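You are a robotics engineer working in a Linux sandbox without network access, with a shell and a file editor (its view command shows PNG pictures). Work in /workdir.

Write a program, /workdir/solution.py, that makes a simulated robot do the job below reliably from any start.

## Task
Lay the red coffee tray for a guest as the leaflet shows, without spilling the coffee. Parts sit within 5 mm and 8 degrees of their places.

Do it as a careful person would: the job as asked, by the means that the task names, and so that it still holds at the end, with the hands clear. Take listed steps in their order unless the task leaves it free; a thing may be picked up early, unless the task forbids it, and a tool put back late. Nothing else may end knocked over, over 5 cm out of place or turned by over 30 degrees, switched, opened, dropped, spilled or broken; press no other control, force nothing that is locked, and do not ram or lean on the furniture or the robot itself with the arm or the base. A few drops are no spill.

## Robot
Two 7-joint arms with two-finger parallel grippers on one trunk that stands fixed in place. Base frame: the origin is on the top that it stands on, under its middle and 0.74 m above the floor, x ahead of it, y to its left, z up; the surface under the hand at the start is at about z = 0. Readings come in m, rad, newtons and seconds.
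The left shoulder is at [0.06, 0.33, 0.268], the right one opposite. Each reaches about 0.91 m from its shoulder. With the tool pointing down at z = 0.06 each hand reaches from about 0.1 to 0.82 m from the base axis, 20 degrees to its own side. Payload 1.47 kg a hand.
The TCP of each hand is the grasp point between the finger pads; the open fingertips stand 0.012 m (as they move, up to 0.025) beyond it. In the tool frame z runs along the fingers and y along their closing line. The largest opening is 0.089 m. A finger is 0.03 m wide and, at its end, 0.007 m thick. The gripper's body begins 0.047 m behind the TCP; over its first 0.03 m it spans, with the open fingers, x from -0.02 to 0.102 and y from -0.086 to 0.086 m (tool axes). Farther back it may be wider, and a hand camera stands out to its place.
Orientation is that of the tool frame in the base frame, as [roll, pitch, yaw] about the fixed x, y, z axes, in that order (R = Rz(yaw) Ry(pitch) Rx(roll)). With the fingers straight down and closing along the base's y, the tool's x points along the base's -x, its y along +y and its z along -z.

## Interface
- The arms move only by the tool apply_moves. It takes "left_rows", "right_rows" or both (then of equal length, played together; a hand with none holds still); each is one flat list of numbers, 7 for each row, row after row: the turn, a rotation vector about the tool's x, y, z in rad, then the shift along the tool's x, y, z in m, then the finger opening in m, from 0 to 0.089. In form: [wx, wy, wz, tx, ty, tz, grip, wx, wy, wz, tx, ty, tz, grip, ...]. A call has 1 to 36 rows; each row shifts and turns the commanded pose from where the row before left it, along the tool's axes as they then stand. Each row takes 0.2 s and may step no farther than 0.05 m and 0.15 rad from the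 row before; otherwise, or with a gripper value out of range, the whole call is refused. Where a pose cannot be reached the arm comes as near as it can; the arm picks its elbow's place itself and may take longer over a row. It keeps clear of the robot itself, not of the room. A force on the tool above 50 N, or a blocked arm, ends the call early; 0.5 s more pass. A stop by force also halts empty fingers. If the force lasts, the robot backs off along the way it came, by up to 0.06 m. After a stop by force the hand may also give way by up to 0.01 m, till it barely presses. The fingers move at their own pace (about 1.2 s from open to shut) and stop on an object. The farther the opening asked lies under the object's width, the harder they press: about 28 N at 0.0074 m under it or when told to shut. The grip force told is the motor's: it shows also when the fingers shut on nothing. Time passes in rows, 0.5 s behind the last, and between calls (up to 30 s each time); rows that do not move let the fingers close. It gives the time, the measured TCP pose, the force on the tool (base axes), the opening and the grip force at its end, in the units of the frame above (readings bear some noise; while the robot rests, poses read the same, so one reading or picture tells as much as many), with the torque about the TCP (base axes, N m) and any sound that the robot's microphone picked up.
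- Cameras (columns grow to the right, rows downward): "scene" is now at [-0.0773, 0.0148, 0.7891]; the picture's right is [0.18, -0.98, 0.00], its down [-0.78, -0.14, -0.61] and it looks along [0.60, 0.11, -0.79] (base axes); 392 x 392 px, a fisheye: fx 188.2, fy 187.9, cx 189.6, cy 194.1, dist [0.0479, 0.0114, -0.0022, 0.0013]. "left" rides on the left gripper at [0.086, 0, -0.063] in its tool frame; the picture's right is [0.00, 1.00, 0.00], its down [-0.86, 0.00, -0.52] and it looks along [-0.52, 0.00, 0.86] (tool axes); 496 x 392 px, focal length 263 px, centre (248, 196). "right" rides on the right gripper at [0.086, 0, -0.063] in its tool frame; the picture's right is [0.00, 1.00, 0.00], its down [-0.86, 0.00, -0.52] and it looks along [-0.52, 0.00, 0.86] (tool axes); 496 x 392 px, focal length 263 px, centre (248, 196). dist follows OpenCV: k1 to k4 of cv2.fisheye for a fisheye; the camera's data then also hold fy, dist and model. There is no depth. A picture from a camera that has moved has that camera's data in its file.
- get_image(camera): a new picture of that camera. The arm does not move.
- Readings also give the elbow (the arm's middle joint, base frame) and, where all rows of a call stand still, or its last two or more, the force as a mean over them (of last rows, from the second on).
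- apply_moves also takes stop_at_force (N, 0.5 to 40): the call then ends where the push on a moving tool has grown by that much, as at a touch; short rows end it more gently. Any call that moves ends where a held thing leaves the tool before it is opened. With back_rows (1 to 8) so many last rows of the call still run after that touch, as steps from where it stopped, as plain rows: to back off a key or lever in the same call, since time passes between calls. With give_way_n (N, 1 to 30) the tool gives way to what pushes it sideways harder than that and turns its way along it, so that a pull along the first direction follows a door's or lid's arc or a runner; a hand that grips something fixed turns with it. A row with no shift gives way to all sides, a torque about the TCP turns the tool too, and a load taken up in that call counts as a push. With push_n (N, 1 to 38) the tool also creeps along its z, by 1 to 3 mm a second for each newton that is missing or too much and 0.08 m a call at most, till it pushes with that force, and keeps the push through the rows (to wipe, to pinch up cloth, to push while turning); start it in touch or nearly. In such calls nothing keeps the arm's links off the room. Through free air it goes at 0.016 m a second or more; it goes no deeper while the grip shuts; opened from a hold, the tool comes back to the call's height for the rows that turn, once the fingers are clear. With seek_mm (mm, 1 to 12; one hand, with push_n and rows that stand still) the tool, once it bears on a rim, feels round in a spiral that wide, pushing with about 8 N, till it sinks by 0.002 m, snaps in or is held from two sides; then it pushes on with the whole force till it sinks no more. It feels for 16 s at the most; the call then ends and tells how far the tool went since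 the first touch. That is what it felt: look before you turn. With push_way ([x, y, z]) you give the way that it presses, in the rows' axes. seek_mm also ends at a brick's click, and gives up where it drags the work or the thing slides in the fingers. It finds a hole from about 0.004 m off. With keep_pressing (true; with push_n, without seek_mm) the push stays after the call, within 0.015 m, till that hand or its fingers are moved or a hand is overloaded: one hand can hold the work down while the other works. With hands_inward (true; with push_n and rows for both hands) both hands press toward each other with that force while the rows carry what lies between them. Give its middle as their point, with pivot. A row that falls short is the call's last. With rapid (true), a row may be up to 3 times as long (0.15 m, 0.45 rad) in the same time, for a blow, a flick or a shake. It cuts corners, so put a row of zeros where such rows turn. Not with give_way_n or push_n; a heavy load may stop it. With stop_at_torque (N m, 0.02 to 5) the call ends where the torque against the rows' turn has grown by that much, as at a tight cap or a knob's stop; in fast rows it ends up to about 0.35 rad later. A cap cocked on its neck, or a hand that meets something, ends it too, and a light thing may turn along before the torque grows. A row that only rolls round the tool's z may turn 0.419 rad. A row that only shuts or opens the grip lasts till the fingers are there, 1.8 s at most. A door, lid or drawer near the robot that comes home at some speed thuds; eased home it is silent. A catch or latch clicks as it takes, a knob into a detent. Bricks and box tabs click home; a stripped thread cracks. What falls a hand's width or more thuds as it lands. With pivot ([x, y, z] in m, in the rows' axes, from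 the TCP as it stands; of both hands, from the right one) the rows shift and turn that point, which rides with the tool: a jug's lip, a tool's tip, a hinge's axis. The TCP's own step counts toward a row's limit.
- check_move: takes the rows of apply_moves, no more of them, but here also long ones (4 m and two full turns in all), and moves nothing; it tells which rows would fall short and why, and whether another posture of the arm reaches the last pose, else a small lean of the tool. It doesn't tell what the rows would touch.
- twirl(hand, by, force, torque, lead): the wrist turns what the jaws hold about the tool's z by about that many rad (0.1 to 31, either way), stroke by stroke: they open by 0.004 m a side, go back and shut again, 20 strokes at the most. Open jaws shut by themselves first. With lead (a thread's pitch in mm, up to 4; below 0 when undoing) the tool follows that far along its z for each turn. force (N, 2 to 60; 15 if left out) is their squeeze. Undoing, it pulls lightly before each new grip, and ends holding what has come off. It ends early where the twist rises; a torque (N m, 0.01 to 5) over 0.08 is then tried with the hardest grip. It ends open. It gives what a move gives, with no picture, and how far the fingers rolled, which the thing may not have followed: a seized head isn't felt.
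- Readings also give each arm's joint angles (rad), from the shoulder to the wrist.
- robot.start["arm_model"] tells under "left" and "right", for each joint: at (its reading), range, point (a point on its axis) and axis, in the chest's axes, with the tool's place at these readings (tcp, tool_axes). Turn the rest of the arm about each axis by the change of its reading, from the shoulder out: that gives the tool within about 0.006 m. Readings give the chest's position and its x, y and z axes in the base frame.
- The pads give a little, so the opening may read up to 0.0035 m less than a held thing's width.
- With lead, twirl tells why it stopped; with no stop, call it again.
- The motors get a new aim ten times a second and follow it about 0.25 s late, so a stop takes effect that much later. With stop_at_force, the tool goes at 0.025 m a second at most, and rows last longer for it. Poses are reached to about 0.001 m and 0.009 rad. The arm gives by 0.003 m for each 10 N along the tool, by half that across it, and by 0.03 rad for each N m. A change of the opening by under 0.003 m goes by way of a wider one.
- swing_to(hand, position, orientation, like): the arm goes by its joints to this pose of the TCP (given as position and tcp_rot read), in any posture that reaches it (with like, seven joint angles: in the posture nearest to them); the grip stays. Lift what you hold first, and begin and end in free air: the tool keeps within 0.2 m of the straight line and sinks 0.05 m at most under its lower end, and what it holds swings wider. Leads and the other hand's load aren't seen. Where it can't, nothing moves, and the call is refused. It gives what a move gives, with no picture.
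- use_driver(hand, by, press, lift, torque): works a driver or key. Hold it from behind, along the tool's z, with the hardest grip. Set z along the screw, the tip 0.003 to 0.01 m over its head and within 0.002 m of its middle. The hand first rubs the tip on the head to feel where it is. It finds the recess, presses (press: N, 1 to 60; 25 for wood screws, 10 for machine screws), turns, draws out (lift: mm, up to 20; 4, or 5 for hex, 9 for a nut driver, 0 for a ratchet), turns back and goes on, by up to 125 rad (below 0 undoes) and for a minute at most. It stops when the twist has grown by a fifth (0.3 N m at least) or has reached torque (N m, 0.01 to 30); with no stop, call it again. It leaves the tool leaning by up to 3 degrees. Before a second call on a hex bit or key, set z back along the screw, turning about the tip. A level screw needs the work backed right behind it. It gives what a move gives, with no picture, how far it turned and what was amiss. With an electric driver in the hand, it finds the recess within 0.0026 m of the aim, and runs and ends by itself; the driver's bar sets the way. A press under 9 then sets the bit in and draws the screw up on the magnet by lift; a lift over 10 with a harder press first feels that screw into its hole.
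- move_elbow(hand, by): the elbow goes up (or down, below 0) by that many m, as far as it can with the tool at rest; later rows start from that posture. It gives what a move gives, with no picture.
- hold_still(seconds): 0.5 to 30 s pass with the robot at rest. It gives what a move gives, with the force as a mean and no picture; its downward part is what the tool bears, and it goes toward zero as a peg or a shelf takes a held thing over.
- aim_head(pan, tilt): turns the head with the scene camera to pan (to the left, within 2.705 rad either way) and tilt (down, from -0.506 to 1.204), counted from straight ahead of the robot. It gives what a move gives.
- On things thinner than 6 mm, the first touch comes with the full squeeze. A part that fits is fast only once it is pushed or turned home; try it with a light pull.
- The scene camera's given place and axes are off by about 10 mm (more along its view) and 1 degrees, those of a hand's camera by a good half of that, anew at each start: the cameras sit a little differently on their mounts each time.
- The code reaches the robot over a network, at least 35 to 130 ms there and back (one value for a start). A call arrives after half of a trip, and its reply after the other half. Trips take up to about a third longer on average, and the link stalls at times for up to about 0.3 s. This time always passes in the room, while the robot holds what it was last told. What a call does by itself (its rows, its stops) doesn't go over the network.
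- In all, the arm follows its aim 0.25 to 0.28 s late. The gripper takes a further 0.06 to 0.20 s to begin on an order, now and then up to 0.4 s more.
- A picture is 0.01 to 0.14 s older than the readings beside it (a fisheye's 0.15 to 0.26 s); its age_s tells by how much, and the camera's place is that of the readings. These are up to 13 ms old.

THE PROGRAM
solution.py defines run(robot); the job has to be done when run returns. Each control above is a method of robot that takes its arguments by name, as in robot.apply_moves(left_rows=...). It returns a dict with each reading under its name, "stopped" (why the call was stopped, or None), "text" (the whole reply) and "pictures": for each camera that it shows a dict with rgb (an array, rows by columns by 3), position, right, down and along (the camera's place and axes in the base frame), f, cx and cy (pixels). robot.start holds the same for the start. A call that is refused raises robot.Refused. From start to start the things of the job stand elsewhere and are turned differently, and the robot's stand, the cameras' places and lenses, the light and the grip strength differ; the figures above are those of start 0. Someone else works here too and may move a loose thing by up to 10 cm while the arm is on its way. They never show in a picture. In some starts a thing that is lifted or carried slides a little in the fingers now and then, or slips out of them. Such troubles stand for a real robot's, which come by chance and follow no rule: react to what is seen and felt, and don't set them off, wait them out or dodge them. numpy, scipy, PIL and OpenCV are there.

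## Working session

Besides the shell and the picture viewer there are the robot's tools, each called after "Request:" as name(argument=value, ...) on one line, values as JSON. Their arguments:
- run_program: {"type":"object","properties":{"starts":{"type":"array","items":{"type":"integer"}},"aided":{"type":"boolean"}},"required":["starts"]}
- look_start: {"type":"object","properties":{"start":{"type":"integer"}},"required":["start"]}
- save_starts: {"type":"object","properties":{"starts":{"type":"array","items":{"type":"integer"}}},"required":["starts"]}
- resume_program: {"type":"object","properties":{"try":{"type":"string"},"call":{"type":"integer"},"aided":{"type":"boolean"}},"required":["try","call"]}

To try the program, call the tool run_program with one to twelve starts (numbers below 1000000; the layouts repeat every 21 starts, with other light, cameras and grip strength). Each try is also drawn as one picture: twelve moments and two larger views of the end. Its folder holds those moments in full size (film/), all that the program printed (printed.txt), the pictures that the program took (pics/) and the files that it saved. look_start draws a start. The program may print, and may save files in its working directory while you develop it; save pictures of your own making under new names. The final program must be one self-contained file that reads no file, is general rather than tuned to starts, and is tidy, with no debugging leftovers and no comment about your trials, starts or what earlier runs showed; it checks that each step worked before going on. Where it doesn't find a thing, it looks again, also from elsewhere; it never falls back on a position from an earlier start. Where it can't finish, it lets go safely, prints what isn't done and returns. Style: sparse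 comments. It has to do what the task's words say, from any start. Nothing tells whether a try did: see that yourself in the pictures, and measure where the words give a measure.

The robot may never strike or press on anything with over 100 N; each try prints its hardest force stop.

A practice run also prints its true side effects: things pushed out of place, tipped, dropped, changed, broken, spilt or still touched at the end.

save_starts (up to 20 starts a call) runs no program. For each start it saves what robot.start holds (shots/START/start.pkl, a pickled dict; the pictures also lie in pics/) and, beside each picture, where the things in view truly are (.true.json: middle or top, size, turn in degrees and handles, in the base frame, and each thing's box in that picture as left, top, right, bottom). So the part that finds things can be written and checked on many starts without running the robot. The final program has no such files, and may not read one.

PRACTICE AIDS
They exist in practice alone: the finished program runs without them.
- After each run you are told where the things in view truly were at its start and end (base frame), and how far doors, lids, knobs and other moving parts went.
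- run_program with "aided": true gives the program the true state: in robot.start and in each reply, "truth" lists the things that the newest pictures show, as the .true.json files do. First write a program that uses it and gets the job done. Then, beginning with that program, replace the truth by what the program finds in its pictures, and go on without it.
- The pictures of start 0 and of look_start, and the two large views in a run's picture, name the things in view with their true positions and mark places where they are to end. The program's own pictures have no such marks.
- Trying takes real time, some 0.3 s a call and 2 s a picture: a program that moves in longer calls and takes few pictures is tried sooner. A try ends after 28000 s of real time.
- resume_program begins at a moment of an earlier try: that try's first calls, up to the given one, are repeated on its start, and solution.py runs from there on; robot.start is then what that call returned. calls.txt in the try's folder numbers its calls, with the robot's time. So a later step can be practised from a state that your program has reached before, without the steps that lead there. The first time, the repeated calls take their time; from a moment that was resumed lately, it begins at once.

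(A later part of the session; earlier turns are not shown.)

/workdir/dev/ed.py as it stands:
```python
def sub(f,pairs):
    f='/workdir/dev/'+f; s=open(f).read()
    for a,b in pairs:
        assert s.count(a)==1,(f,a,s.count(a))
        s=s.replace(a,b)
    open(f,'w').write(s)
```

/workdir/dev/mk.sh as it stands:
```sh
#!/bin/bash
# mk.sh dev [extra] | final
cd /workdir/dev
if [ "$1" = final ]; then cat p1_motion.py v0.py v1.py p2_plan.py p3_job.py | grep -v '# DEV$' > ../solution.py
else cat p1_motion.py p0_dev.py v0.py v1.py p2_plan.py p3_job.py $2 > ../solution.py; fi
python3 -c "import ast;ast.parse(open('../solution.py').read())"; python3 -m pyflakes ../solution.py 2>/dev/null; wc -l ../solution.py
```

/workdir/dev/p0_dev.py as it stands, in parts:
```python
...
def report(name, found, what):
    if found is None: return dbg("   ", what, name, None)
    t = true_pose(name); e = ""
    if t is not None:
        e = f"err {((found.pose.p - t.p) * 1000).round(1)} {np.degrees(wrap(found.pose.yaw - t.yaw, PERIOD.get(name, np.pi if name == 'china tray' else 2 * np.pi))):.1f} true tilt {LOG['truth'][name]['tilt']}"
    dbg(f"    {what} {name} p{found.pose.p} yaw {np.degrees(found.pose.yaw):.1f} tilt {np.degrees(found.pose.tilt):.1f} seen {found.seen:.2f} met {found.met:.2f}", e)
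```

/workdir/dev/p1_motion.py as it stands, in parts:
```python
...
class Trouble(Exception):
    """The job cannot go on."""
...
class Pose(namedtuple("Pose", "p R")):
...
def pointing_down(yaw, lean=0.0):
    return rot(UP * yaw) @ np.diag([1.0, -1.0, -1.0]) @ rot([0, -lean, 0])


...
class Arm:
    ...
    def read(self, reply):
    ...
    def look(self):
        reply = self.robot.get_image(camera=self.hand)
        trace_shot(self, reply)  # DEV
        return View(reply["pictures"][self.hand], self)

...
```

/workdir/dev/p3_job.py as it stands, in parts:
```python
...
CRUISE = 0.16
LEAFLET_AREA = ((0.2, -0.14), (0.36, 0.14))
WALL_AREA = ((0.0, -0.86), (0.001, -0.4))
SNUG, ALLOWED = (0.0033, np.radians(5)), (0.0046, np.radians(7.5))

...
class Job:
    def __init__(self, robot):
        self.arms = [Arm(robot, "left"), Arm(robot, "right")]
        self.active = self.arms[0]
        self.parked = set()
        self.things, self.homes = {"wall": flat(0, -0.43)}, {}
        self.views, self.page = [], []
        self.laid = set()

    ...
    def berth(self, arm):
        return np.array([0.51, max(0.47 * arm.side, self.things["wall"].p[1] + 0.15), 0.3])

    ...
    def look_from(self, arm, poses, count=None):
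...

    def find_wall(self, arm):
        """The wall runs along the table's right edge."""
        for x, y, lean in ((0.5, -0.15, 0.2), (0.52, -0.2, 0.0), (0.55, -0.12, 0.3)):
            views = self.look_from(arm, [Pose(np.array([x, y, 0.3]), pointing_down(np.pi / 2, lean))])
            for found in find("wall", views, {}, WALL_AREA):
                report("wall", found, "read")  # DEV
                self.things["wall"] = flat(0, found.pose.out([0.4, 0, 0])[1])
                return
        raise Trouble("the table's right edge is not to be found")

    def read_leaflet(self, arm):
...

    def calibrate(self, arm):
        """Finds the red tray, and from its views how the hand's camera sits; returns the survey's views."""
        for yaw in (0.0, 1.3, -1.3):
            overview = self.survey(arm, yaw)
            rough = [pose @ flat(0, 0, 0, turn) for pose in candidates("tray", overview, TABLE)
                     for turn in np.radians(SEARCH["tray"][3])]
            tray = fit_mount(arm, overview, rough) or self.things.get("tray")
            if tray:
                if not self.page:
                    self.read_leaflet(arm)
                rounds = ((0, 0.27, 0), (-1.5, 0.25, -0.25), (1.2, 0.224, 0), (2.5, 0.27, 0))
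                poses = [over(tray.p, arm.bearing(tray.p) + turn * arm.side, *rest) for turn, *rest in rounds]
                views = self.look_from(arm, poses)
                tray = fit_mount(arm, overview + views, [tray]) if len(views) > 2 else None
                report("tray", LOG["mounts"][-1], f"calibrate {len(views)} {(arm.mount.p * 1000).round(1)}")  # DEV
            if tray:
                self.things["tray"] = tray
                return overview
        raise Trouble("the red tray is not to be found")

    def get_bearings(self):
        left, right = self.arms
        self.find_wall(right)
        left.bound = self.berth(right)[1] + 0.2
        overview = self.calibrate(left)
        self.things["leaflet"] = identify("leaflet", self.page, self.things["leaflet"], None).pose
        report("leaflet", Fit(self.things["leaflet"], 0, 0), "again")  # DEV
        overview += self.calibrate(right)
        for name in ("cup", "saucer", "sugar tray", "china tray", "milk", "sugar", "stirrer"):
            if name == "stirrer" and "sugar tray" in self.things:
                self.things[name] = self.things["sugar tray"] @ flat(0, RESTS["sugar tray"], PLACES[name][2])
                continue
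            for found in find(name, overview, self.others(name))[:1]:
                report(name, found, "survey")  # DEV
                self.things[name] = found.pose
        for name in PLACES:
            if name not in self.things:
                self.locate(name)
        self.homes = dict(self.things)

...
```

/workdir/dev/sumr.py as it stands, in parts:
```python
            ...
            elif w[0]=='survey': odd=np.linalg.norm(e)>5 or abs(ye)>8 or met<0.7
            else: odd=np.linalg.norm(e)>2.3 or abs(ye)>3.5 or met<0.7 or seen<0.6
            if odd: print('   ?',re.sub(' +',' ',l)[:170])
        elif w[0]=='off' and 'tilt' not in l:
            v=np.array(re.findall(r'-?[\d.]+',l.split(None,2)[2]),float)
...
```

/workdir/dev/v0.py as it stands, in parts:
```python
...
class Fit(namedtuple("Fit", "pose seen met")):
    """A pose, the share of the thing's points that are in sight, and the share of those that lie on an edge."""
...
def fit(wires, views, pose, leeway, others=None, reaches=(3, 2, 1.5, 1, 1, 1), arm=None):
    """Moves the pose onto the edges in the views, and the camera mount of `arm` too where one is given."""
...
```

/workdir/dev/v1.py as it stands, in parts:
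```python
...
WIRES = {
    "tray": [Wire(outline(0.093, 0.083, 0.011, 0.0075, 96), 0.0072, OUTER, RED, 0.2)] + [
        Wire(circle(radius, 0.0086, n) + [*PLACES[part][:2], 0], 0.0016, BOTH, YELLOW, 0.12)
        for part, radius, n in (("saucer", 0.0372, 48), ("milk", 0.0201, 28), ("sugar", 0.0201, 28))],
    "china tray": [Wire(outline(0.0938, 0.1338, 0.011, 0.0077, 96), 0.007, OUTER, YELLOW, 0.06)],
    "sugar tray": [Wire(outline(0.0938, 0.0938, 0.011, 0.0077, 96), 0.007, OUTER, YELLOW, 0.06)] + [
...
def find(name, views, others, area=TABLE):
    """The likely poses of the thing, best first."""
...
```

Request:
run_program(starts=[7,0,1,2,10,12,13,14,16,17,18,19], aided=true)

```text
start 7: the program ran to its end; ended at 9 s after 4 calls; force stops 0; side effects: none; picture: runs/017_start7/film.png
truly, at the start (base frame, m): coffee tray middle [0.518, 0.105, 0.013], turned -89.0 degrees; guest saucer middle [0.565, -0.106, 0.016], turned -106.0 degrees; guest cup middle [0.38, -0.197, 0.04], turned 79.0 degrees; little milk pot middle [0.437, 0.358, 0.029], turned 88.0 degrees; little sugar pot middle [0.584, 0.298, 0.017], turned -180.0 degrees; birch stirrer middle [0.47, 0.369, 0.02], turned 94.0 degrees; china tray middle [0.476, -0.151, 0.006], turned 85.0 degrees; sugar tray middle [0.415, 0.365, 0.013], turned 94.0 degrees; coffee service leaflet middle [0.187, 0.03, 0.133], turned 93.0 degrees
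truly, at the end (base frame, m): coffee tray middle [0.518, 0.105, 0.013], turned -89.0 degrees; guest saucer middle [0.565, -0.106, 0.016], turned -106.0 degrees; guest cup middle [0.38, -0.197, 0.04], turned 79.0 degrees; little milk pot middle [0.437, 0.358, 0.029], turned 88.0 degrees; little sugar pot middle [0.584, 0.298, 0.017], turned -180.0 degrees; birch stirrer middle [0.47, 0.369, 0.02], turned 94.0 degrees; sugar tray middle [0.415, 0.365, 0.013], turned 94.0 degrees; china tray middle [0.476, -0.151, 0.006], turned 85.0 degrees
[ 0.     -0.4598  0.    ] ['    read wall p[ 0.     -0.4577  0.    ] yaw -0.3 tilt 0.0 seen 1.00 met 1.00 ']

start 0: the program ran to its end; ended at 10 s after 6 calls; force stops 0; side effects: none; picture: runs/017_start0/film.png
truly, at the start (base frame, m): coffee tray middle [0.461, 0.087, 0.013], turned 91.0 degrees; guest saucer middle [0.528, -0.272, 0.015], turned 80.0 degrees; guest cup middle [0.374, -0.306, 0.04], turned 16.0 degrees; little milk pot middle [0.346, 0.286, 0.029], turned 0.0 degrees; little sugar pot middle [0.559, 0.262, 0.017], turned -3.0 degrees; birch stirrer middle [0.464, 0.351, 0.02], turned 89.0 degrees; china tray middle [0.467, -0.261, 0.006], turned 80.0 degrees; sugar tray middle [0.409, 0.352, 0.013], turned 89.0 degrees; coffee service leaflet middle [0.19, 0.011, 0.133], turned 93.0 degrees
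truly, at the end (base frame, m): coffee tray middle [0.461, 0.087, 0.013], turned 91.0 degrees; guest saucer middle [0.528, -0.272, 0.015], turned 80.0 degrees; guest cup middle [0.374, -0.306, 0.04], turned 16.0 degrees; little milk pot middle [0.346, 0.286, 0.029], turned 0.0 degrees; little sugar pot middle [0.559, 0.262, 0.017], turned -3.0 degrees; birch stirrer middle [0.464, 0.351, 0.02], turned 89.0 degrees; sugar tray middle [0.409, 0.352, 0.013], turned 89.0 degrees; china tray middle [0.467, -0.261, 0.006], turned 80.0 degrees
[ 0.     -0.5749  0.    ] ['tight travel right -0.061 [ 0.5  -0.15  0.3 ]', '    read wall p[ 0.0001 -0.5695  0.    ] yaw -0.8 tilt 0.0 seen 0.90 met 1.00 ']

start 1: the program ran to its end; ended at 13 s after 6 calls; force stops 0; side effects: none; picture: runs/017_start1/film.png
truly, at the start (base frame, m): coffee tray middle [0.451, -0.088, 0.013], turned 55.0 degrees; guest saucer middle [0.542, -0.314, 0.016], turned 95.0 degrees; guest cup middle [0.403, -0.399, 0.039], turned -73.0 degrees; little milk pot middle [0.335, 0.316, 0.024], turned 91.0 degrees; little sugar pot middle [0.496, 0.092, 0.017], turned 161.0 degrees; birch stirrer middle [0.576, 0.235, 0.02], turned 81.0 degrees; sugar tray middle [0.522, 0.243, 0.013], turned 81.0 degrees; china tray middle [0.454, -0.365, 0.006], turned 95.0 degrees; coffee service leaflet middle [0.178, 0.045, 0.133], turned 90.0 degrees
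truly, at the end (base frame, m): coffee tray middle [0.451, -0.088, 0.013], turned 55.0 degrees; guest saucer middle [0.542, -0.314, 0.016], turned 95.0 degrees; guest cup middle [0.403, -0.399, 0.039], turned -73.0 degrees; little milk pot middle [0.335, 0.316, 0.024], turned 91.0 degrees; little sugar pot middle [0.496, 0.092, 0.017], turned 161.0 degrees; birch stirrer middle [0.576, 0.235, 0.02], turned 81.0 degrees; china tray middle [0.454, -0.365, 0.006], turned 95.0 degrees; sugar tray middle [0.522, 0.243, 0.013], turned 81.0 degrees; mooncake middle [0.398, 0.778, 0.017], turned -90.0 degrees
[ 0.     -0.6997  0.    ] ['tight travel right -0.077 [ 0.5  -0.15  0.3 ]', '    read wall p[ 0.0001 -0.7058  0.    ] yaw 0.9 tilt 0.0 seen 0.92 met 1.00 ']

start 2: the program ran to its end; ended at 14 s after 6 calls; force stops 0; side effects: none; picture: runs/017_start2/film.png
truly, at the start (base frame, m): coffee tray middle [0.532, 0.069, 0.013], turned -84.0 degrees; guest saucer middle [0.51, -0.155, 0.015], turned 95.0 degrees; guest cup middle [0.399, -0.241, 0.039], turned 111.0 degrees; little milk pot middle [0.393, 0.378, 0.029], turned -88.0 degrees; little sugar pot middle [0.29, 0.113, 0.017], turned 177.0 degrees; birch stirrer middle [0.513, 0.362, 0.02], turned 110.0 degrees; china tray middle [0.474, -0.221, 0.006], turned 111.0 degrees; coffee service leaflet middle [0.157, 0.007, 0.133], turned 90.0 degrees; sugar tray middle [0.461, 0.344, 0.013], turned 110.0 degrees
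truly, at the end (base frame, m): coffee tray middle [0.532, 0.069, 0.013], turned -84.0 degrees; guest saucer middle [0.51, -0.155, 0.015], turned 95.0 degrees; guest cup middle [0.399, -0.241, 0.039], turned 111.0 degrees; little milk pot middle [0.393, 0.378, 0.029], turned -88.0 degrees; little sugar pot middle [0.29, 0.113, 0.017], turned 177.0 degrees; birch stirrer middle [0.513, 0.362, 0.02], turned 110.0 degrees; sugar tray middle [0.461, 0.344, 0.013], turned 110.0 degrees; china tray middle [0.474, -0.221, 0.006], turned 111.0 degrees
[ 0.     -0.5576  0.    ] ['tight travel right -0.015 [ 0.5  -0.15  0.3 ]', '    read wall p[ 0.     -0.5595  0.    ] yaw 0.3 tilt 0.0 seen 0.88 met 1.00 ']

start 10: the program ran to its end; ended at 13 s after 6 calls; force stops 0; side effects: none; picture: runs/017_start10/film.png
truly, at the start (base frame, m): coffee tray middle [0.45, -0.134, 0.013], turned 3.0 degrees; guest saucer middle [0.536, -0.377, 0.015], turned 113.0 degrees; guest cup middle [0.358, -0.367, 0.039], turned 67.0 degrees; little milk pot middle [0.591, 0.082, 0.024], turned 164.0 degrees; little sugar pot middle [0.371, 0.196, 0.022], turned 119.0 degrees; birch stirrer middle [0.497, 0.16, 0.02], turned 84.0 degrees; sugar tray middle [0.442, 0.165, 0.013], turned 84.0 degrees; china tray middle [0.453, -0.403, 0.006], turned 89.0 degrees; coffee service leaflet middle [0.202, -0.039, 0.133], turned 88.0 degrees
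truly, at the end (base frame, m): coffee tray middle [0.45, -0.134, 0.013], turned 3.0 degrees; guest saucer middle [0.536, -0.377, 0.015], turned 113.0 degrees; guest cup middle [0.358, -0.367, 0.039], turned 67.0 degrees; little milk pot middle [0.591, 0.082, 0.024], turned 164.0 degrees; little sugar pot middle [0.371, 0.196, 0.022], turned 119.0 degrees; birch stirrer middle [0.497, 0.16, 0.02], turned 84.0 degrees; china tray middle [0.453, -0.403, 0.006], turned 89.0 degrees; mooncake middle [0.398, 0.728, 0.017], turned -90.0 degrees; mooncake middle [0.314, 0.728, 0.017], turned -67.0 degrees; sugar tray middle [0.442, 0.165, 0.013], turned 84.0 degrees
[ 0.     -0.7355  0.    ] ['tight travel right -0.111 [ 0.5  -0.15  0.3 ]', '    read wall p[ 0.     -0.7347  0.    ] yaw -0.1 tilt 0.0 seen 0.93 met 1.00 ']

start 12: the program ran to its end; ended at 10 s after 6 calls; force stops 0; side effects: none; picture: runs/017_start12/film.png
truly, at the start (base frame, m): coffee tray middle [0.445, -0.016, 0.013], turned 165.0 degrees; guest saucer middle [0.526, -0.293, 0.015], turned 76.0 degrees; guest cup middle [0.392, -0.251, 0.039], turned 76.0 degrees; little milk pot middle [0.504, 0.418, 0.029], turned -57.0 degrees; little sugar pot middle [0.571, 0.185, 0.017], turned 20.0 degrees; birch stirrer middle [0.541, 0.341, 0.02], turned 67.0 degrees; china tray middle [0.466, -0.278, 0.006], turned 76.0 degrees; coffee service leaflet middle [0.18, 0.063, 0.133], turned 90.0 degrees; sugar tray middle [0.49, 0.362, 0.013], turned 67.0 degrees
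truly, at the end (base frame, m): coffee tray middle [0.445, -0.016, 0.013], turned 165.0 degrees; guest saucer middle [0.526, -0.293, 0.015], turned 76.0 degrees; guest cup middle [0.392, -0.251, 0.039], turned 76.0 degrees; little milk pot middle [0.504, 0.418, 0.029], turned -57.0 degrees; little sugar pot middle [0.571, 0.185, 0.017], turned 20.0 degrees; birch stirrer middle [0.541, 0.341, 0.02], turned 67.0 degrees; sugar tray middle [0.49, 0.362, 0.013], turned 67.0 degrees; china tray middle [0.466, -0.278, 0.006], turned 76.0 degrees
[ 0.     -0.5615  0.    ] ['tight travel right -0.072 [ 0.5  -0.15  0.3 ]', '    read wall p[ 0.     -0.5579  0.    ] yaw -0.5 tilt 0.0 seen 0.88 met 1.00 ']

start 13: the program ran to its end; ended at 10 s after 6 calls; force stops 0; side effects: none; picture: runs/017_start13/film.png
truly, at the start (base frame, m): coffee tray middle [0.484, -0.061, 0.013], turned -131.0 degrees; guest saucer middle [0.568, -0.361, 0.016], turned -126.0 degrees; guest cup middle [0.387, -0.417, 0.039], turned -96.0 degrees; little milk pot middle [0.441, 0.207, 0.029], turned 161.0 degrees; little sugar pot middle [0.62, 0.181, 0.017], turned 66.0 degrees; birch stirrer middle [0.478, 0.267, 0.02], turned 94.0 degrees; sugar tray middle [0.423, 0.263, 0.013], turned 94.0 degrees; coffee service leaflet middle [0.193, -0.016, 0.133], turned 92.0 degrees; china tray middle [0.469, -0.389, 0.006], turned 76.0 degrees
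truly, at the end (base frame, m): coffee tray middle [0.484, -0.061, 0.013], turned -131.0 degrees; guest saucer middle [0.568, -0.361, 0.016], turned -126.0 degrees; guest cup middle [0.387, -0.417, 0.039], turned -96.0 degrees; little milk pot middle [0.441, 0.207, 0.029], turned 161.0 degrees; little sugar pot middle [0.62, 0.181, 0.017], turned 66.0 degrees; birch stirrer middle [0.478, 0.267, 0.02], turned 94.0 degrees; china tray middle [0.469, -0.389, 0.006], turned 76.0 degrees; sugar tray middle [0.423, 0.263, 0.013], turned 94.0 degrees; mooncake middle [0.398, 0.778, 0.017], turned -90.0 degrees
[ 0.     -0.6652  0.    ] ['tight travel right -0.178 [ 0.5  -0.15  0.3 ]', '    read wall p[ 0.     -0.6619  0.    ] yaw -0.5 tilt 0.0 seen 0.88 met 1.00 ']

start 14: the program ran to its end; ended at 9 s after 6 calls; force stops 0; side effects: none; picture: runs/017_start14/film.png
truly, at the start (base frame, m): coffee tray middle [0.407, -0.055, 0.013], turned 179.0 degrees; guest saucer middle [0.565, -0.302, 0.015], turned 49.0 degrees; guest cup middle [0.393, -0.329, 0.039], turned 102.0 degrees; little milk pot middle [0.611, -0.116, 0.024], turned 41.0 degrees; little sugar pot middle [0.556, 0.056, 0.017], turned 110.0 degrees; birch stirrer middle [0.582, 0.205, 0.02], turned 92.0 degrees; sugar tray middle [0.527, 0.203, 0.013], turned 92.0 degrees; china tray middle [0.493, -0.352, 0.006], turned 98.0 degrees; coffee service leaflet middle [0.167, -0.025, 0.133], turned 89.0 degrees
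truly, at the end (base frame, m): coffee tray middle [0.407, -0.055, 0.013], turned 179.0 degrees; guest saucer middle [0.565, -0.302, 0.015], turned 49.0 degrees; guest cup middle [0.393, -0.329, 0.039], turned 102.0 degrees; little milk pot middle [0.611, -0.116, 0.024], turned 41.0 degrees; little sugar pot middle [0.556, 0.056, 0.017], turned 110.0 degrees; birch stirrer middle [0.582, 0.205, 0.02], turned 92.0 degrees; china tray middle [0.493, -0.352, 0.006], turned 98.0 degrees; sugar tray middle [0.527, 0.203, 0.013], turned 92.0 degrees; mooncake middle [0.398, 0.728, 0.017], turned -90.0 degrees; mooncake middle [0.314, 0.728, 0.017], turned -67.0 degrees
[ 0.     -0.7181  0.    ] ['tight travel right -0.163 [ 0.5  -0.15  0.3 ]', '    read wall p[ 0.0001 -0.7118  0.    ] yaw -0.9 tilt 0.0 seen 0.92 met 0.91 ']

start 16: the program ran to its end; ended at 10 s after 6 calls; force stops 0; side effects: none; picture: runs/017_start16/film.png
truly, at the start (base frame, m): coffee tray middle [0.501, -0.107, 0.013], turned 152.0 degrees; guest saucer middle [0.538, -0.381, 0.015], turned 87.0 degrees; guest cup middle [0.381, -0.349, 0.039], turned -79.0 degrees; little milk pot middle [0.324, 0.095, 0.024], turned -36.0 degrees; little sugar pot middle [0.32, 0.219, 0.017], turned -8.0 degrees; birch stirrer middle [0.522, 0.245, 0.02], turned 86.0 degrees; china tray middle [0.476, -0.378, 0.006], turned 87.0 degrees; sugar tray middle [0.467, 0.249, 0.013], turned 86.0 degrees; coffee service leaflet middle [0.173, 0.021, 0.133], turned 94.0 degrees
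truly, at the end (base frame, m): coffee tray middle [0.501, -0.107, 0.013], turned 152.0 degrees; guest saucer middle [0.538, -0.381, 0.015], turned 87.0 degrees; guest cup middle [0.381, -0.349, 0.039], turned -79.0 degrees; little milk pot middle [0.324, 0.095, 0.024], turned -36.0 degrees; little sugar pot middle [0.32, 0.219, 0.017], turned -8.0 degrees; birch stirrer middle [0.522, 0.245, 0.02], turned 86.0 degrees; china tray middle [0.476, -0.378, 0.006], turned 87.0 degrees; sugar tray middle [0.467, 0.249, 0.013], turned 86.0 degrees; mooncake middle [0.398, 0.778, 0.017], turned -90.0 degrees
[ 0.     -0.6722  0.    ] ['tight travel right -0.133 [ 0.5  -0.15  0.3 ]', '    read wall p[ 0.     -0.6751  0.    ] yaw 0.4 tilt 0.0 seen 0.90 met 1.00 ']

start 17: the program ran to its end; ended at 8 s after 4 calls; force stops 0; side effects: none; picture: runs/017_start17/film.png
truly, at the start (base frame, m): coffee tray middle [0.492, 0.046, 0.013], turned -138.0 degrees; guest saucer middle [0.536, -0.276, 0.015], turned 89.0 degrees; guest cup middle [0.385, -0.188, 0.039], turned 164.0 degrees; little milk pot middle [0.618, 0.356, 0.024], turned -118.0 degrees; little sugar pot middle [0.301, 0.297, 0.017], turned 162.0 degrees; birch stirrer middle [0.519, 0.339, 0.02], turned 92.0 degrees; sugar tray middle [0.464, 0.337, 0.013], turned 92.0 degrees; coffee service leaflet middle [0.177, -0.004, 0.133], turned 94.0 degrees; china tray middle [0.469, -0.249, 0.006], turned 90.0 degrees
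truly, at the end (base frame, m): coffee tray middle [0.492, 0.046, 0.013], turned -138.0 degrees; guest saucer middle [0.536, -0.276, 0.015], turned 89.0 degrees; guest cup middle [0.385, -0.188, 0.039], turned 164.0 degrees; little milk pot middle [0.618, 0.356, 0.024], turned -118.0 degrees; little sugar pot middle [0.301, 0.297, 0.017], turned 162.0 degrees; birch stirrer middle [0.519, 0.339, 0.02], turned 92.0 degrees; sugar tray middle [0.464, 0.337, 0.013], turned 92.0 degrees; china tray middle [0.469, -0.249, 0.006], turned 90.0 degrees
[ 0.     -0.5645  0.    ] ['tight travel right -0.025 [ 0.5  -0.15  0.3 ]', '    read wall p[ 0.0001 -0.569   0.    ] yaw 0.6 tilt 0.0 seen 0.88 met 1.00 ']

start 18: the program ran to its end; ended at 10 s after 6 calls; force stops 0; side effects: none; picture: runs/017_start18/film.png
truly, at the start (base frame, m): coffee tray middle [0.45, -0.013, 0.013], turned 166.0 degrees; guest saucer middle [0.583, -0.273, 0.016], turned -71.0 degrees; guest cup middle [0.373, -0.266, 0.039], turned 146.0 degrees; little milk pot middle [0.468, 0.463, 0.024], turned -123.0 degrees; little sugar pot middle [0.605, 0.179, 0.017], turned 2.0 degrees; birch stirrer middle [0.489, 0.237, 0.02], turned 69.0 degrees; sugar tray middle [0.438, 0.257, 0.013], turned 69.0 degrees; china tray middle [0.491, -0.255, 0.006], turned 85.0 degrees; coffee service leaflet middle [0.185, -0.04, 0.133], turned 89.0 degrees
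truly, at the end (base frame, m): coffee tray middle [0.45, -0.013, 0.013], turned 166.0 degrees; guest saucer middle [0.583, -0.273, 0.016], turned -71.0 degrees; guest cup middle [0.373, -0.266, 0.039], turned 146.0 degrees; little milk pot middle [0.468, 0.463, 0.024], turned -123.0 degrees; little sugar pot middle [0.605, 0.179, 0.017], turned 2.0 degrees; birch stirrer middle [0.489, 0.237, 0.02], turned 69.0 degrees; china tray middle [0.491, -0.255, 0.006], turned 85.0 degrees; sugar tray middle [0.438, 0.257, 0.013], turned 69.0 degrees
[ 0.    -0.552  0.   ] ['tight travel right -0.099 [ 0.5  -0.15  0.3 ]', '    read wall p[ 0.     -0.5516  0.    ] yaw -0.1 tilt 0.0 seen 0.88 met 0.91 ']

start 19: the program ran to its end; ended at 8 s after 4 calls; force stops 0; side effects: none; picture: runs/017_start19/film.png
truly, at the start (base frame, m): coffee tray middle [0.43, 0.002, 0.013], turned -93.0 degrees; guest saucer middle [0.529, -0.345, 0.015], turned -159.0 degrees; guest cup middle [0.372, -0.239, 0.039], turned 116.0 degrees; little milk pot middle [0.31, 0.205, 0.024], turned -117.0 degrees; little sugar pot middle [0.549, 0.379, 0.017], turned 110.0 degrees; birch stirrer middle [0.533, 0.254, 0.02], turned 77.0 degrees; china tray middle [0.443, -0.296, 0.006], turned 87.0 degrees; sugar tray middle [0.479, 0.266, 0.013], turned 77.0 degrees; coffee service leaflet middle [0.167, -0.055, 0.133], turned 93.0 degrees
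truly, at the end (base frame, m): coffee tray middle [0.43, 0.002, 0.013], turned -93.0 degrees; guest saucer middle [0.529, -0.345, 0.015], turned -159.0 degrees; guest cup middle [0.372, -0.239, 0.039], turned 116.0 degrees; little milk pot middle [0.31, 0.205, 0.024], turned -117.0 degrees; little sugar pot middle [0.549, 0.379, 0.017], turned 110.0 degrees; birch stirrer middle [0.533, 0.254, 0.02], turned 77.0 degrees; china tray middle [0.443, -0.296, 0.006], turned 87.0 degrees; sugar tray middle [0.479, 0.266, 0.013], turned 77.0 degrees; mooncake middle [0.398, 0.778, 0.017], turned -90.0 degrees
[ 0.    -0.675  0.   ] ['tight travel right -0.066 [ 0.5  -0.15  0.3 ]', '    read wall p[ 0.     -0.6786  0.    ] yaw 0.5 tilt 0.0 seen 0.92 met 1.00 ']
```

```bash
cd /workdir/dev; python3 - <<'E'
from ed import sub
s=open('p3_job.py').read()
a=s.index("    def find_wall(self, arm):"); b=s.index("    def calibrate(self, arm):")
s=s[:a]+'''    def sight(self, name, arm):
        area, stops = SIGHTS[name]
        for *place, yaw, lean in stops:
            self.sightings[name] = self.look_from(arm, [Pose(np.array(place), pointing_down(yaw, lean))])
            for found in find(name, self.sightings[name], {}, area):
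                report(name, found, "read")  # DEV
                self.things[name] = found.pose
                return
        raise Trouble(f"the {name} is not to be found")

'''+s[b:]
a=s.index("    def get_bearings(self):"); b=s.index('        for name in ("cup", "saucer", "sugar tray"')
s=s[:a]+'''    def get_bearings(self):
        left, right = self.arms
        self.sight("wall", right)
        left.bound = self.berth(right)[1] + 0.2
        overview = []
        for arm, name in ((left, "leaflet"), (right, "wall")):
            overview += self.calibrate(arm)
            self.things[name] = fit(WIRES[name], self.sightings[name], self.things[name], [0.02, 0.02, 0, 0, 0, 0.1],
                                    None, (8, 5, 3, 2, 1.5, 1)).pose
            report(name, Fit(self.things[name], 0, 0), "again")  # DEV
'''+s[b:]
open('p3_job.py','w').write(s)
sub('p3_job.py',[
('''LEAFLET_AREA = ((0.2, -0.14), (0.36, 0.14))
WALL_AREA = ((0.0, -0.86), (0.001, -0.4))
''','''# The area in which to search, and the tool's x, y, z, yaw and lean for each look.
SIGHTS = {
    "wall": (((0.0, -0.86), (0.001, -0.4)),
             ((0.5, -0.15, 0.3, 1.57, 0.2), (0.52, -0.2, 0.3, 1.57, 0.0), (0.55, -0.12, 0.3, 1.57, 0.3))),
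    "leaflet": (((0.2, -0.14), (0.36, 0.14)),
                ((0.43, 0.08, 0.24, 0.0, 0.45), (0.47, 0.16, 0.24, 0.0, 0.45), (0.47, 0.0, 0.24, -0.3, 0.45))),
}
'''),
("        self.views, self.page = [], []\n","        self.views, self.sightings = [], {}\n"),
('''                if not self.page:
                    self.read_leaflet(arm)
''','''                if "leaflet" not in self.things:
                    self.sight("leaflet", arm)
'''),
])
E
sed -i "s/^        elif w\[0\]=='off'/        elif w[0] in ('tight','again','hang'): print('   .',re.sub(' +',' ',l)[:150])\n&/; s/or met<0.7 or seen<0.6$/or met<0.7 or seen<0.53/" sumr.py; ./mk.sh dev
```

```text
1167 ../solution.py
```

Request:
run_program(starts=[7,11,1,12,10,19], aided=true)

```text
start 7: the program ran to its end; ended at 404 s after 241 calls; force stops 0; side effects: none; picture: runs/018_start7/film.png
truly, at the start (base frame, m): coffee tray middle [0.518, 0.105, 0.013], turned -89.0 degrees; guest saucer middle [0.565, -0.106, 0.016], turned -106.0 degrees; guest cup middle [0.38, -0.197, 0.04], turned 79.0 degrees; little milk pot middle [0.437, 0.358, 0.029], turned 88.0 degrees; little sugar pot middle [0.584, 0.298, 0.017], turned -180.0 degrees; birch stirrer middle [0.47, 0.369, 0.02], turned 94.0 degrees; china tray middle [0.476, -0.151, 0.006], turned 85.0 degrees; sugar tray middle [0.415, 0.365, 0.013], turned 94.0 degrees; coffee service leaflet middle [0.187, 0.03, 0.133], turned 93.0 degrees
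truly, at the end (base frame, m): coffee tray middle [0.518, 0.105, 0.013], turned -89.0 degrees; guest saucer middle [0.537, 0.135, 0.015], turned -57.0 degrees; guest cup middle [0.528, 0.125, 0.044], turned -129.0 degrees; little milk pot middle [0.574, 0.039, 0.029], turned -91.0 degrees; little sugar pot middle [0.507, 0.037, 0.022], turned 136.0 degrees; birch stirrer middle [0.452, 0.103, 0.02], turned -89.0 degrees; sugar tray middle [0.415, 0.365, 0.013], turned 94.0 degrees; china tray middle [0.476, -0.15, 0.006], turned 85.0 degrees
saucer: it is no longer where it was
milk: it is no longer where it was
The tray is laid.

start 11: the program ran to its end; ended at 325 s after 208 calls; force stops 0; side effects: none; picture: runs/018_start11/film.png
truly, at the start (base frame, m): coffee tray middle [0.525, -0.036, 0.013], turned 89.0 degrees; guest saucer middle [0.557, -0.322, 0.015], turned 136.0 degrees; guest cup middle [0.378, -0.309, 0.039], turned 91.0 degrees; little milk pot middle [0.608, 0.218, 0.024], turned -27.0 degrees; little sugar pot middle [0.545, 0.168, 0.017], turned -160.0 degrees; birch stirrer middle [0.505, 0.35, 0.02], turned 81.0 degrees; coffee service leaflet middle [0.177, -0.006, 0.133], turned 85.0 degrees; china tray middle [0.484, -0.282, 0.006], turned 81.0 degrees; sugar tray middle [0.451, 0.358, 0.013], turned 81.0 degrees
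truly, at the end (base frame, m): coffee tray middle [0.525, -0.036, 0.013], turned 89.0 degrees; guest saucer middle [0.505, -0.064, 0.015], turned 174.0 degrees; guest cup middle [0.512, -0.054, 0.044], turned 48.0 degrees; little milk pot middle [0.47, 0.033, 0.029], turned 89.0 degrees; little sugar pot middle [0.539, 0.032, 0.022], turned 169.0 degrees; birch stirrer middle [0.59, -0.038, 0.02], turned 89.0 degrees; sugar tray middle [0.451, 0.358, 0.013], turned 81.0 degrees; china tray middle [0.484, -0.282, 0.006], turned 81.0 degrees
saucer: stopped in row 9 (right hand): the held thing left the tool; the commanded pose is now the measured one
The tray is laid.

start 1: the program ran to its end; ended at 458 s after 299 calls; force stops 0; side effects: none; picture: runs/018_start1/film.png
truly, at the start (base frame, m): coffee tray middle [0.451, -0.088, 0.013], turned 55.0 degrees; guest saucer middle [0.542, -0.314, 0.016], turned 95.0 degrees; guest cup middle [0.403, -0.399, 0.039], turned -73.0 degrees; little milk pot middle [0.335, 0.316, 0.024], turned 91.0 degrees; little sugar pot middle [0.496, 0.092, 0.017], turned 161.0 degrees; birch stirrer middle [0.576, 0.235, 0.02], turned 81.0 degrees; sugar tray middle [0.522, 0.243, 0.013], turned 81.0 degrees; china tray middle [0.454, -0.365, 0.006], turned 95.0 degrees; coffee service leaflet middle [0.178, 0.045, 0.133], turned 90.0 degrees
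truly, at the end (base frame, m): coffee tray middle [0.449, -0.088, 0.013], turned 55.0 degrees; guest saucer middle [0.421, -0.1, 0.017], turned 150.0 degrees; guest cup middle [0.432, -0.097, 0.046], turned 16.0 degrees; little milk pot middle [0.443, 0.001, 0.029], turned 55.0 degrees; little sugar pot middle [0.499, -0.038, 0.022], turned 156.0 degrees; birch stirrer middle [0.505, -0.124, 0.02], turned 55.0 degrees; china tray middle [0.455, -0.365, 0.006], turned 95.0 degrees; sugar tray middle [0.522, 0.243, 0.013], turned 81.0 degrees; mooncake middle [0.398, 0.778, 0.017], turned -90.0 degrees
saucer: it is no longer where it was
saucer: stopped in row 9 (right hand): the held thing left the tool; the commanded pose is now the measured one
saucer: it is no longer where it was
The tray is laid.

start 12: the program ran to its end; ended at 264 s after 171 calls; force stops 0; side effects: none; picture: runs/018_start12/film.png
truly, at the start (base frame, m): coffee tray middle [0.445, -0.016, 0.013], turned 165.0 degrees; guest saucer middle [0.526, -0.293, 0.015], turned 76.0 degrees; guest cup middle [0.392, -0.251, 0.039], turned 76.0 degrees; little milk pot middle [0.504, 0.418, 0.029], turned -57.0 degrees; little sugar pot middle [0.571, 0.185, 0.017], turned 20.0 degrees; birch stirrer middle [0.541, 0.341, 0.02], turned 67.0 degrees; china tray middle [0.466, -0.278, 0.006], turned 76.0 degrees; coffee service leaflet middle [0.18, 0.063, 0.133], turned 90.0 degrees; sugar tray middle [0.49, 0.362, 0.013], turned 67.0 degrees
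truly, at the end (base frame, m): coffee tray middle [0.445, -0.016, 0.013], turned 165.0 degrees; guest saucer middle [0.467, -0.04, 0.015], turned 111.0 degrees; guest cup middle [0.46, -0.03, 0.044], turned 125.0 degrees; little milk pot middle [0.364, -0.052, 0.029], turned 166.0 degrees; little sugar pot middle [0.383, 0.014, 0.022], turned -15.0 degrees; birch stirrer middle [0.462, 0.049, 0.02], turned -15.0 degrees; sugar tray middle [0.49, 0.362, 0.013], turned 67.0 degrees; china tray middle [0.466, -0.278, 0.006], turned 76.0 degrees
The tray is laid.

start 10: the program ran to its end; ended at 300 s after 177 calls; force stops 0; side effects: none; picture: runs/018_start10/film.png
truly, at the start (base frame, m): coffee tray middle [0.45, -0.134, 0.013], turned 3.0 degrees; guest saucer middle [0.536, -0.377, 0.015], turned 113.0 degrees; guest cup middle [0.358, -0.367, 0.039], turned 67.0 degrees; little milk pot middle [0.591, 0.082, 0.024], turned 164.0 degrees; little sugar pot middle [0.371, 0.196, 0.022], turned 119.0 degrees; birch stirrer middle [0.497, 0.16, 0.02], turned 84.0 degrees; sugar tray middle [0.442, 0.165, 0.013], turned 84.0 degrees; china tray middle [0.453, -0.403, 0.006], turned 89.0 degrees; coffee service leaflet middle [0.202, -0.039, 0.133], turned 88.0 degrees
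truly, at the end (base frame, m): coffee tray middle [0.45, -0.134, 0.013], turned 3.0 degrees; guest saucer middle [0.422, -0.118, 0.015], turned 166.0 degrees; guest cup middle [0.432, -0.124, 0.045], turned -36.0 degrees; little milk pot middle [0.515, -0.074, 0.029], turned 4.0 degrees; little sugar pot middle [0.518, -0.143, 0.022], turned 83.0 degrees; birch stirrer middle [0.454, -0.201, 0.02], turned 4.0 degrees; china tray middle [0.453, -0.403, 0.006], turned 89.0 degrees; mooncake middle [0.398, 0.728, 0.017], turned -90.0 degrees; mooncake middle [0.314, 0.728, 0.017], turned -67.0 degrees; sugar tray middle [0.442, 0.165, 0.013], turned 84.0 degrees
The tray is laid.

start 19: the program ran to its end; ended at 287 s after 183 calls; force stops 0; side effects: none; picture: runs/018_start19/film.png
truly, at the start (base frame, m): coffee tray middle [0.43, 0.002, 0.013], turned -93.0 degrees; guest saucer middle [0.529, -0.345, 0.015], turned -159.0 degrees; guest cup middle [0.372, -0.239, 0.039], turned 116.0 degrees; little milk pot middle [0.31, 0.205, 0.024], turned -117.0 degrees; little sugar pot middle [0.549, 0.379, 0.017], turned 110.0 degrees; birch stirrer middle [0.533, 0.254, 0.02], turned 77.0 degrees; china tray middle [0.443, -0.296, 0.006], turned 87.0 degrees; sugar tray middle [0.479, 0.266, 0.013], turned 77.0 degrees; coffee service leaflet middle [0.167, -0.055, 0.133], turned 93.0 degrees
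truly, at the end (base frame, m): coffee tray middle [0.43, 0.002, 0.013], turned -93.0 degrees; guest saucer middle [0.449, 0.029, 0.015], turned -103.0 degrees; guest cup middle [0.441, 0.021, 0.044], turned -133.0 degrees; little milk pot middle [0.481, -0.07, 0.029], turned -94.0 degrees; little sugar pot middle [0.413, -0.066, 0.022], turned -64.0 degrees; birch stirrer middle [0.364, 0.006, 0.02], turned -93.0 degrees; china tray middle [0.443, -0.296, 0.006], turned 87.0 degrees; sugar tray middle [0.479, 0.266, 0.013], turned 77.0 degrees; mooncake middle [0.398, 0.778, 0.017], turned -90.0 degrees
The tray is laid.
```

```bash
cd /workdir && ls runs | tail -20 && python3 dev/sumr.py 018 2>&1 | head -200
```

```text
016_start7
016_start9
017_start0
017_start1
017_start10
017_start12
017_start13
017_start14
017_start16
017_start17
017_start18
017_start19
017_start2
017_start7
018_start1
018_start10
018_start11
018_start12
018_start19
018_start7
== 018_start1 | saucer: it is no longer where it was / saucer: stopped in row 9 (right hand): the held thing left the tool; the commanded pose is now the measured one / saucer: it is no longer where it was / The tray is laid.
   plans: saucer:r0.97 saucer:r0.97 saucer:r0.97 saucer:r0.96 saucer:l1.01 cup:r1.1 cup:r1.19 cup:r1.19 milk:l0.96 sugar:r1.09 stirrer:l0.9
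   true:  saucer 2.9/z2/0/t3 cup 1.8/z2/1/t3 milk 1.5/z0/0/t0 sugar 1.7/z-0/0/t0 stirrer 2.7/z0/0/t0
   . tight travel right -0.077 [ 0.5 -0.15 0.3 ]
   .  again leaflet p[0.2735 0.0431 0. ] yaw -0.3 tilt 0.0 seen 0.00 met 0.00 err [-1. -1.9 0. ] -0.3 true tilt 0
   . tight travel right -0.02 [ 0.4303 -0.4552 0.2907]
   .  again wall p[-0.0001 -0.6688 0. ] yaw 0.5 tilt 0.0 seen 0.00 met 0.00 
   ?  survey milk p[ 0.3352 0.3169 -0.0003] yaw 55.8 tilt 0.0 seen 0.57 met 1.00 err [ 0.2 0.9 -0.3] -35.2 true tilt 0
   !  113.2 r play<follow<move p[ 0.566 -0.3817 0.0953] e[ 0.4 -0.9 0.6] F[-1. 0. -0.8] w0.0001 g23.0 ([0.542, -0.315, 0.016], 97.0, 1) stopped in row 9 (right hand): the held thing left the tool; the commanded pose is now the measured one
   ?  off saucer [-1.7 4.4 -0.5] [-0. 0.]
   ?  locate cup p[ 0.4223 -0.0995 0.0119] yaw 15.2 tilt 3.3 seen 1.00 met 0.87 err [2.4 0.8 0.4] 0.2 true tilt 3
   ?  off cup [2.2 0.5 2.9] [-0.2 3.3]
   ?  locate cup p[ 0.4224 -0.0992 0.0121] yaw 15.6 tilt 3.4 seen 1.00 met 0.86 err [2.4 0.3 0.6] -0.4 true tilt 3
   ?  off cup [2.4 0.8 3.1] [0.2 3.4]
   ?  off cup [1.6 0.7 2.7] [0.2 3.3]
   ?  off saucer [ 2.2 -2.1 1.2] [0. 0.]
== 018_start7 | saucer: it is no longer where it was / milk: it is no longer where it was / The tray is laid.
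   plans: saucer:r0.98 saucer:r0.98 cup:r0.99 milk:l0.19 milk:l0.55 milk:r1.06 sugar:l0.88 stirrer:l0.81
   true:  saucer 2.3/z0/0/t0 cup 1.4/z0/0/t0 milk 1.6/z0/-2/t0 sugar 0.3/z-0/-0/t0 stirrer 0.8/z0/0/t0
   .  again leaflet p[0.2836 0.0346 0. ] yaw 2.7 tilt 0.0 seen 0.00 met 0.00 err [ 0.2 -0.5 0. ] -0.3 true tilt 0
   .  again wall p[ 0. -0.468 0. ] yaw 0.0 tilt 0.0 seen 0.00 met 0.00 
   ?  survey milk p[0.4373 0.3583 0.0063] yaw -135.9 tilt 0.0 seen 1.00 met 0.59 err [0.3 0.3 1.3] 136.1 true tilt 0
   . tight travel right -0.001 [ 0.3782 -0.2083 0.1606]
   ?  locate milk p[0.437 0.3581 0.005 ] yaw -131.4 tilt 0.0 seen 1.00 met 0.64 err [-0. 0.1 0. ] 140.6 true tilt 0
   ?  locate milk p[0.4367 0.358 0.0051] yaw -155.8 tilt 0.0 seen 1.00 met 0.68 err [-0.3 0. 0.1] 116.2 true tilt 0
   ?  off milk [0.7 1.1 1.1] [-115.9 0. ]
   !  336.7 l play<settle<put p[0.5076 0.0373 0.0582] e[0.7 0.3 5.4] F[-2.7 2.7 9.7] w0.0336 g28.2 ([0.508, 0.037, 0.022], 137.0, 1) 
   !  337.5 l play<settle<put p[0.5078 0.037 0.0581] e[1.1 0.2 7.1] F[-2.9 3.7 11.3] w0.0336 g28.1 ([0.508, 0.037, 0.022], 137.0, 1) 
   !  338.4 l play<settle<put p[0.5084 0.0365 0.0578] e[ 2. -0.4 8. ] F[-5.2 4. 14.3] w0.0336 g28.3 ([0.508, 0.037, 0.022], 137.0, 1) 
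== 018_start10 | The tray is laid.
   plans: saucer:r0.97 cup:r1.05 milk:l1.06 sugar:r0.68 stirrer:r0.74
   true:  saucer 1.0/z-0/0/t0 cup 1.2/z1/1/t0 milk 0.5/z0/1/t0 sugar 0.8/z-0/0/t0 stirrer 1.2/z0/1/t0
   . tight travel right -0.111 [ 0.5 -0.15 0.3 ]
   .  again leaflet p[ 0.2978 -0.0435 0. ] yaw -2.1 tilt 0.0 seen 0.00 met 0.00 err [-0.6 -1.2 0. ] -0.1 true tilt 0
   .  again wall p[-0. -0.7203 0. ] yaw 0.2 tilt 0.0 seen 0.00 met 0.00 
   ?  survey sugar p[0.3674 0.1978 0.0016] yaw 0.0 tilt 0.0 seen 1.00 met 0.60 err [-3.6 1.8 -3.4] -0.0 true tilt 0
   ?  off cup [0.1 2.5 1.6] [0. 0.]
   ?  off cup [0.3 2.6 1.5] [0.1 0. ]
== 018_start11 | saucer: stopped in row 9 (right hand): the held thing left the tool; the commanded pose is now the measured one / The tray is laid.
   plans: saucer:r0.96 saucer:r1.03 cup:r1.07 milk:l1.03 sugar:l1.07 stirrer:l0.95
   true:  saucer 1.5/z0/0/t0 cup 2.9/z0/-1/t0 milk 0.2/z0/0/t0 sugar 0.8/z-0/0/t0 stirrer 1.3/z0/0/t0
   . tight travel right -0.154 [ 0.5 -0.15 0.3 ]
   .  again leaflet p[ 0.2727 -0.0155 0. ] yaw -5.0 tilt 0.0 seen 0.00 met 0.00 err [-0.5 -1.1 0. ] 0.0 true tilt 0
   .  again wall p[ 0. -0.5685 0. ] yaw 0.1 tilt 0.0 seen 0.00 met 0.00 
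   !  87.5 r play<follow<carry p[ 0.5127 -0.1325 0.0951] e[ 42.1 -131.3 1.3] F[-1.4 1.1 -1.2] w0.0001 g21.1 ([0.531, -0.216, 0.019], 146.0, 7) stopped in row 9 (right hand): the held thing left the tool; the commanded pose is now the measured one
   ?  locate saucer p[ 0.5408 -0.2585 0.0035] yaw -0.0 tilt 3.3 seen 1.00 met 0.07 err [ 9.8 -42.5 -5.5] -0.0 true tilt 7
   ?  off cup [-1. 2.5 1.1] [-1.1 0. ]
   ?  inspect saucer p[ 0.505 -0.0648 0.0048] yaw 28.9 tilt 0.0 seen 0.72 met 0.63 err [ 0. -0.8 -0.2] -0.0 true tilt 0
   ?  off cup [-1.3 2.3 0.6] [-0.9 0. ]
== 018_start12 | The tray is laid.
   plans: saucer:r0.83 cup:r1.1 milk:l1.09 sugar:l1.07 stirrer:l0.98
   true:  saucer 0.7/z-0/-0/t0 cup 0.5/z0/0/t0 milk 1.0/z0/1/t0 sugar 1.0/z-0/-0/t0 stirrer 1.3/z0/0/t0
   . tight travel right -0.072 [ 0.5 -0.15 0.3 ]
   .  again leaflet p[0.276 0.0634 0. ] yaw 0.4 tilt 0.0 seen 0.00 met 0.00 err [-0.5 0.4 0. ] 0.4 true tilt 0
   .  again wall p[-0. -0.5683 0. ] yaw -0.2 tilt 0.0 seen 0.00 met 0.00 
== 018_start19 | The tray is laid.
   plans: saucer:r0.98 cup:r1.06 milk:r1.07 sugar:l0.64 stirrer:l0.88
   true:  saucer 0.4/z0/-0/t0 cup 1.1/z0/0/t0 milk 1.8/z0/-1/t0 sugar 1.6/z-0/0/t0 stirrer 0.6/z0/0/t0
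   . tight travel right -0.066 [ 0.5 -0.15 0.3 ]
   .  again leaflet p[ 0.2626 -0.051 0. ] yaw 2.7 tilt 0.0 seen 0.00 met 0.00 err [-0.8 -1.1 0. ] -0.3 true tilt 0
   .  again wall p[ 0. -0.6725 0. ] yaw 0.2 tilt 0.0 seen 0.00 met 0.00 
```

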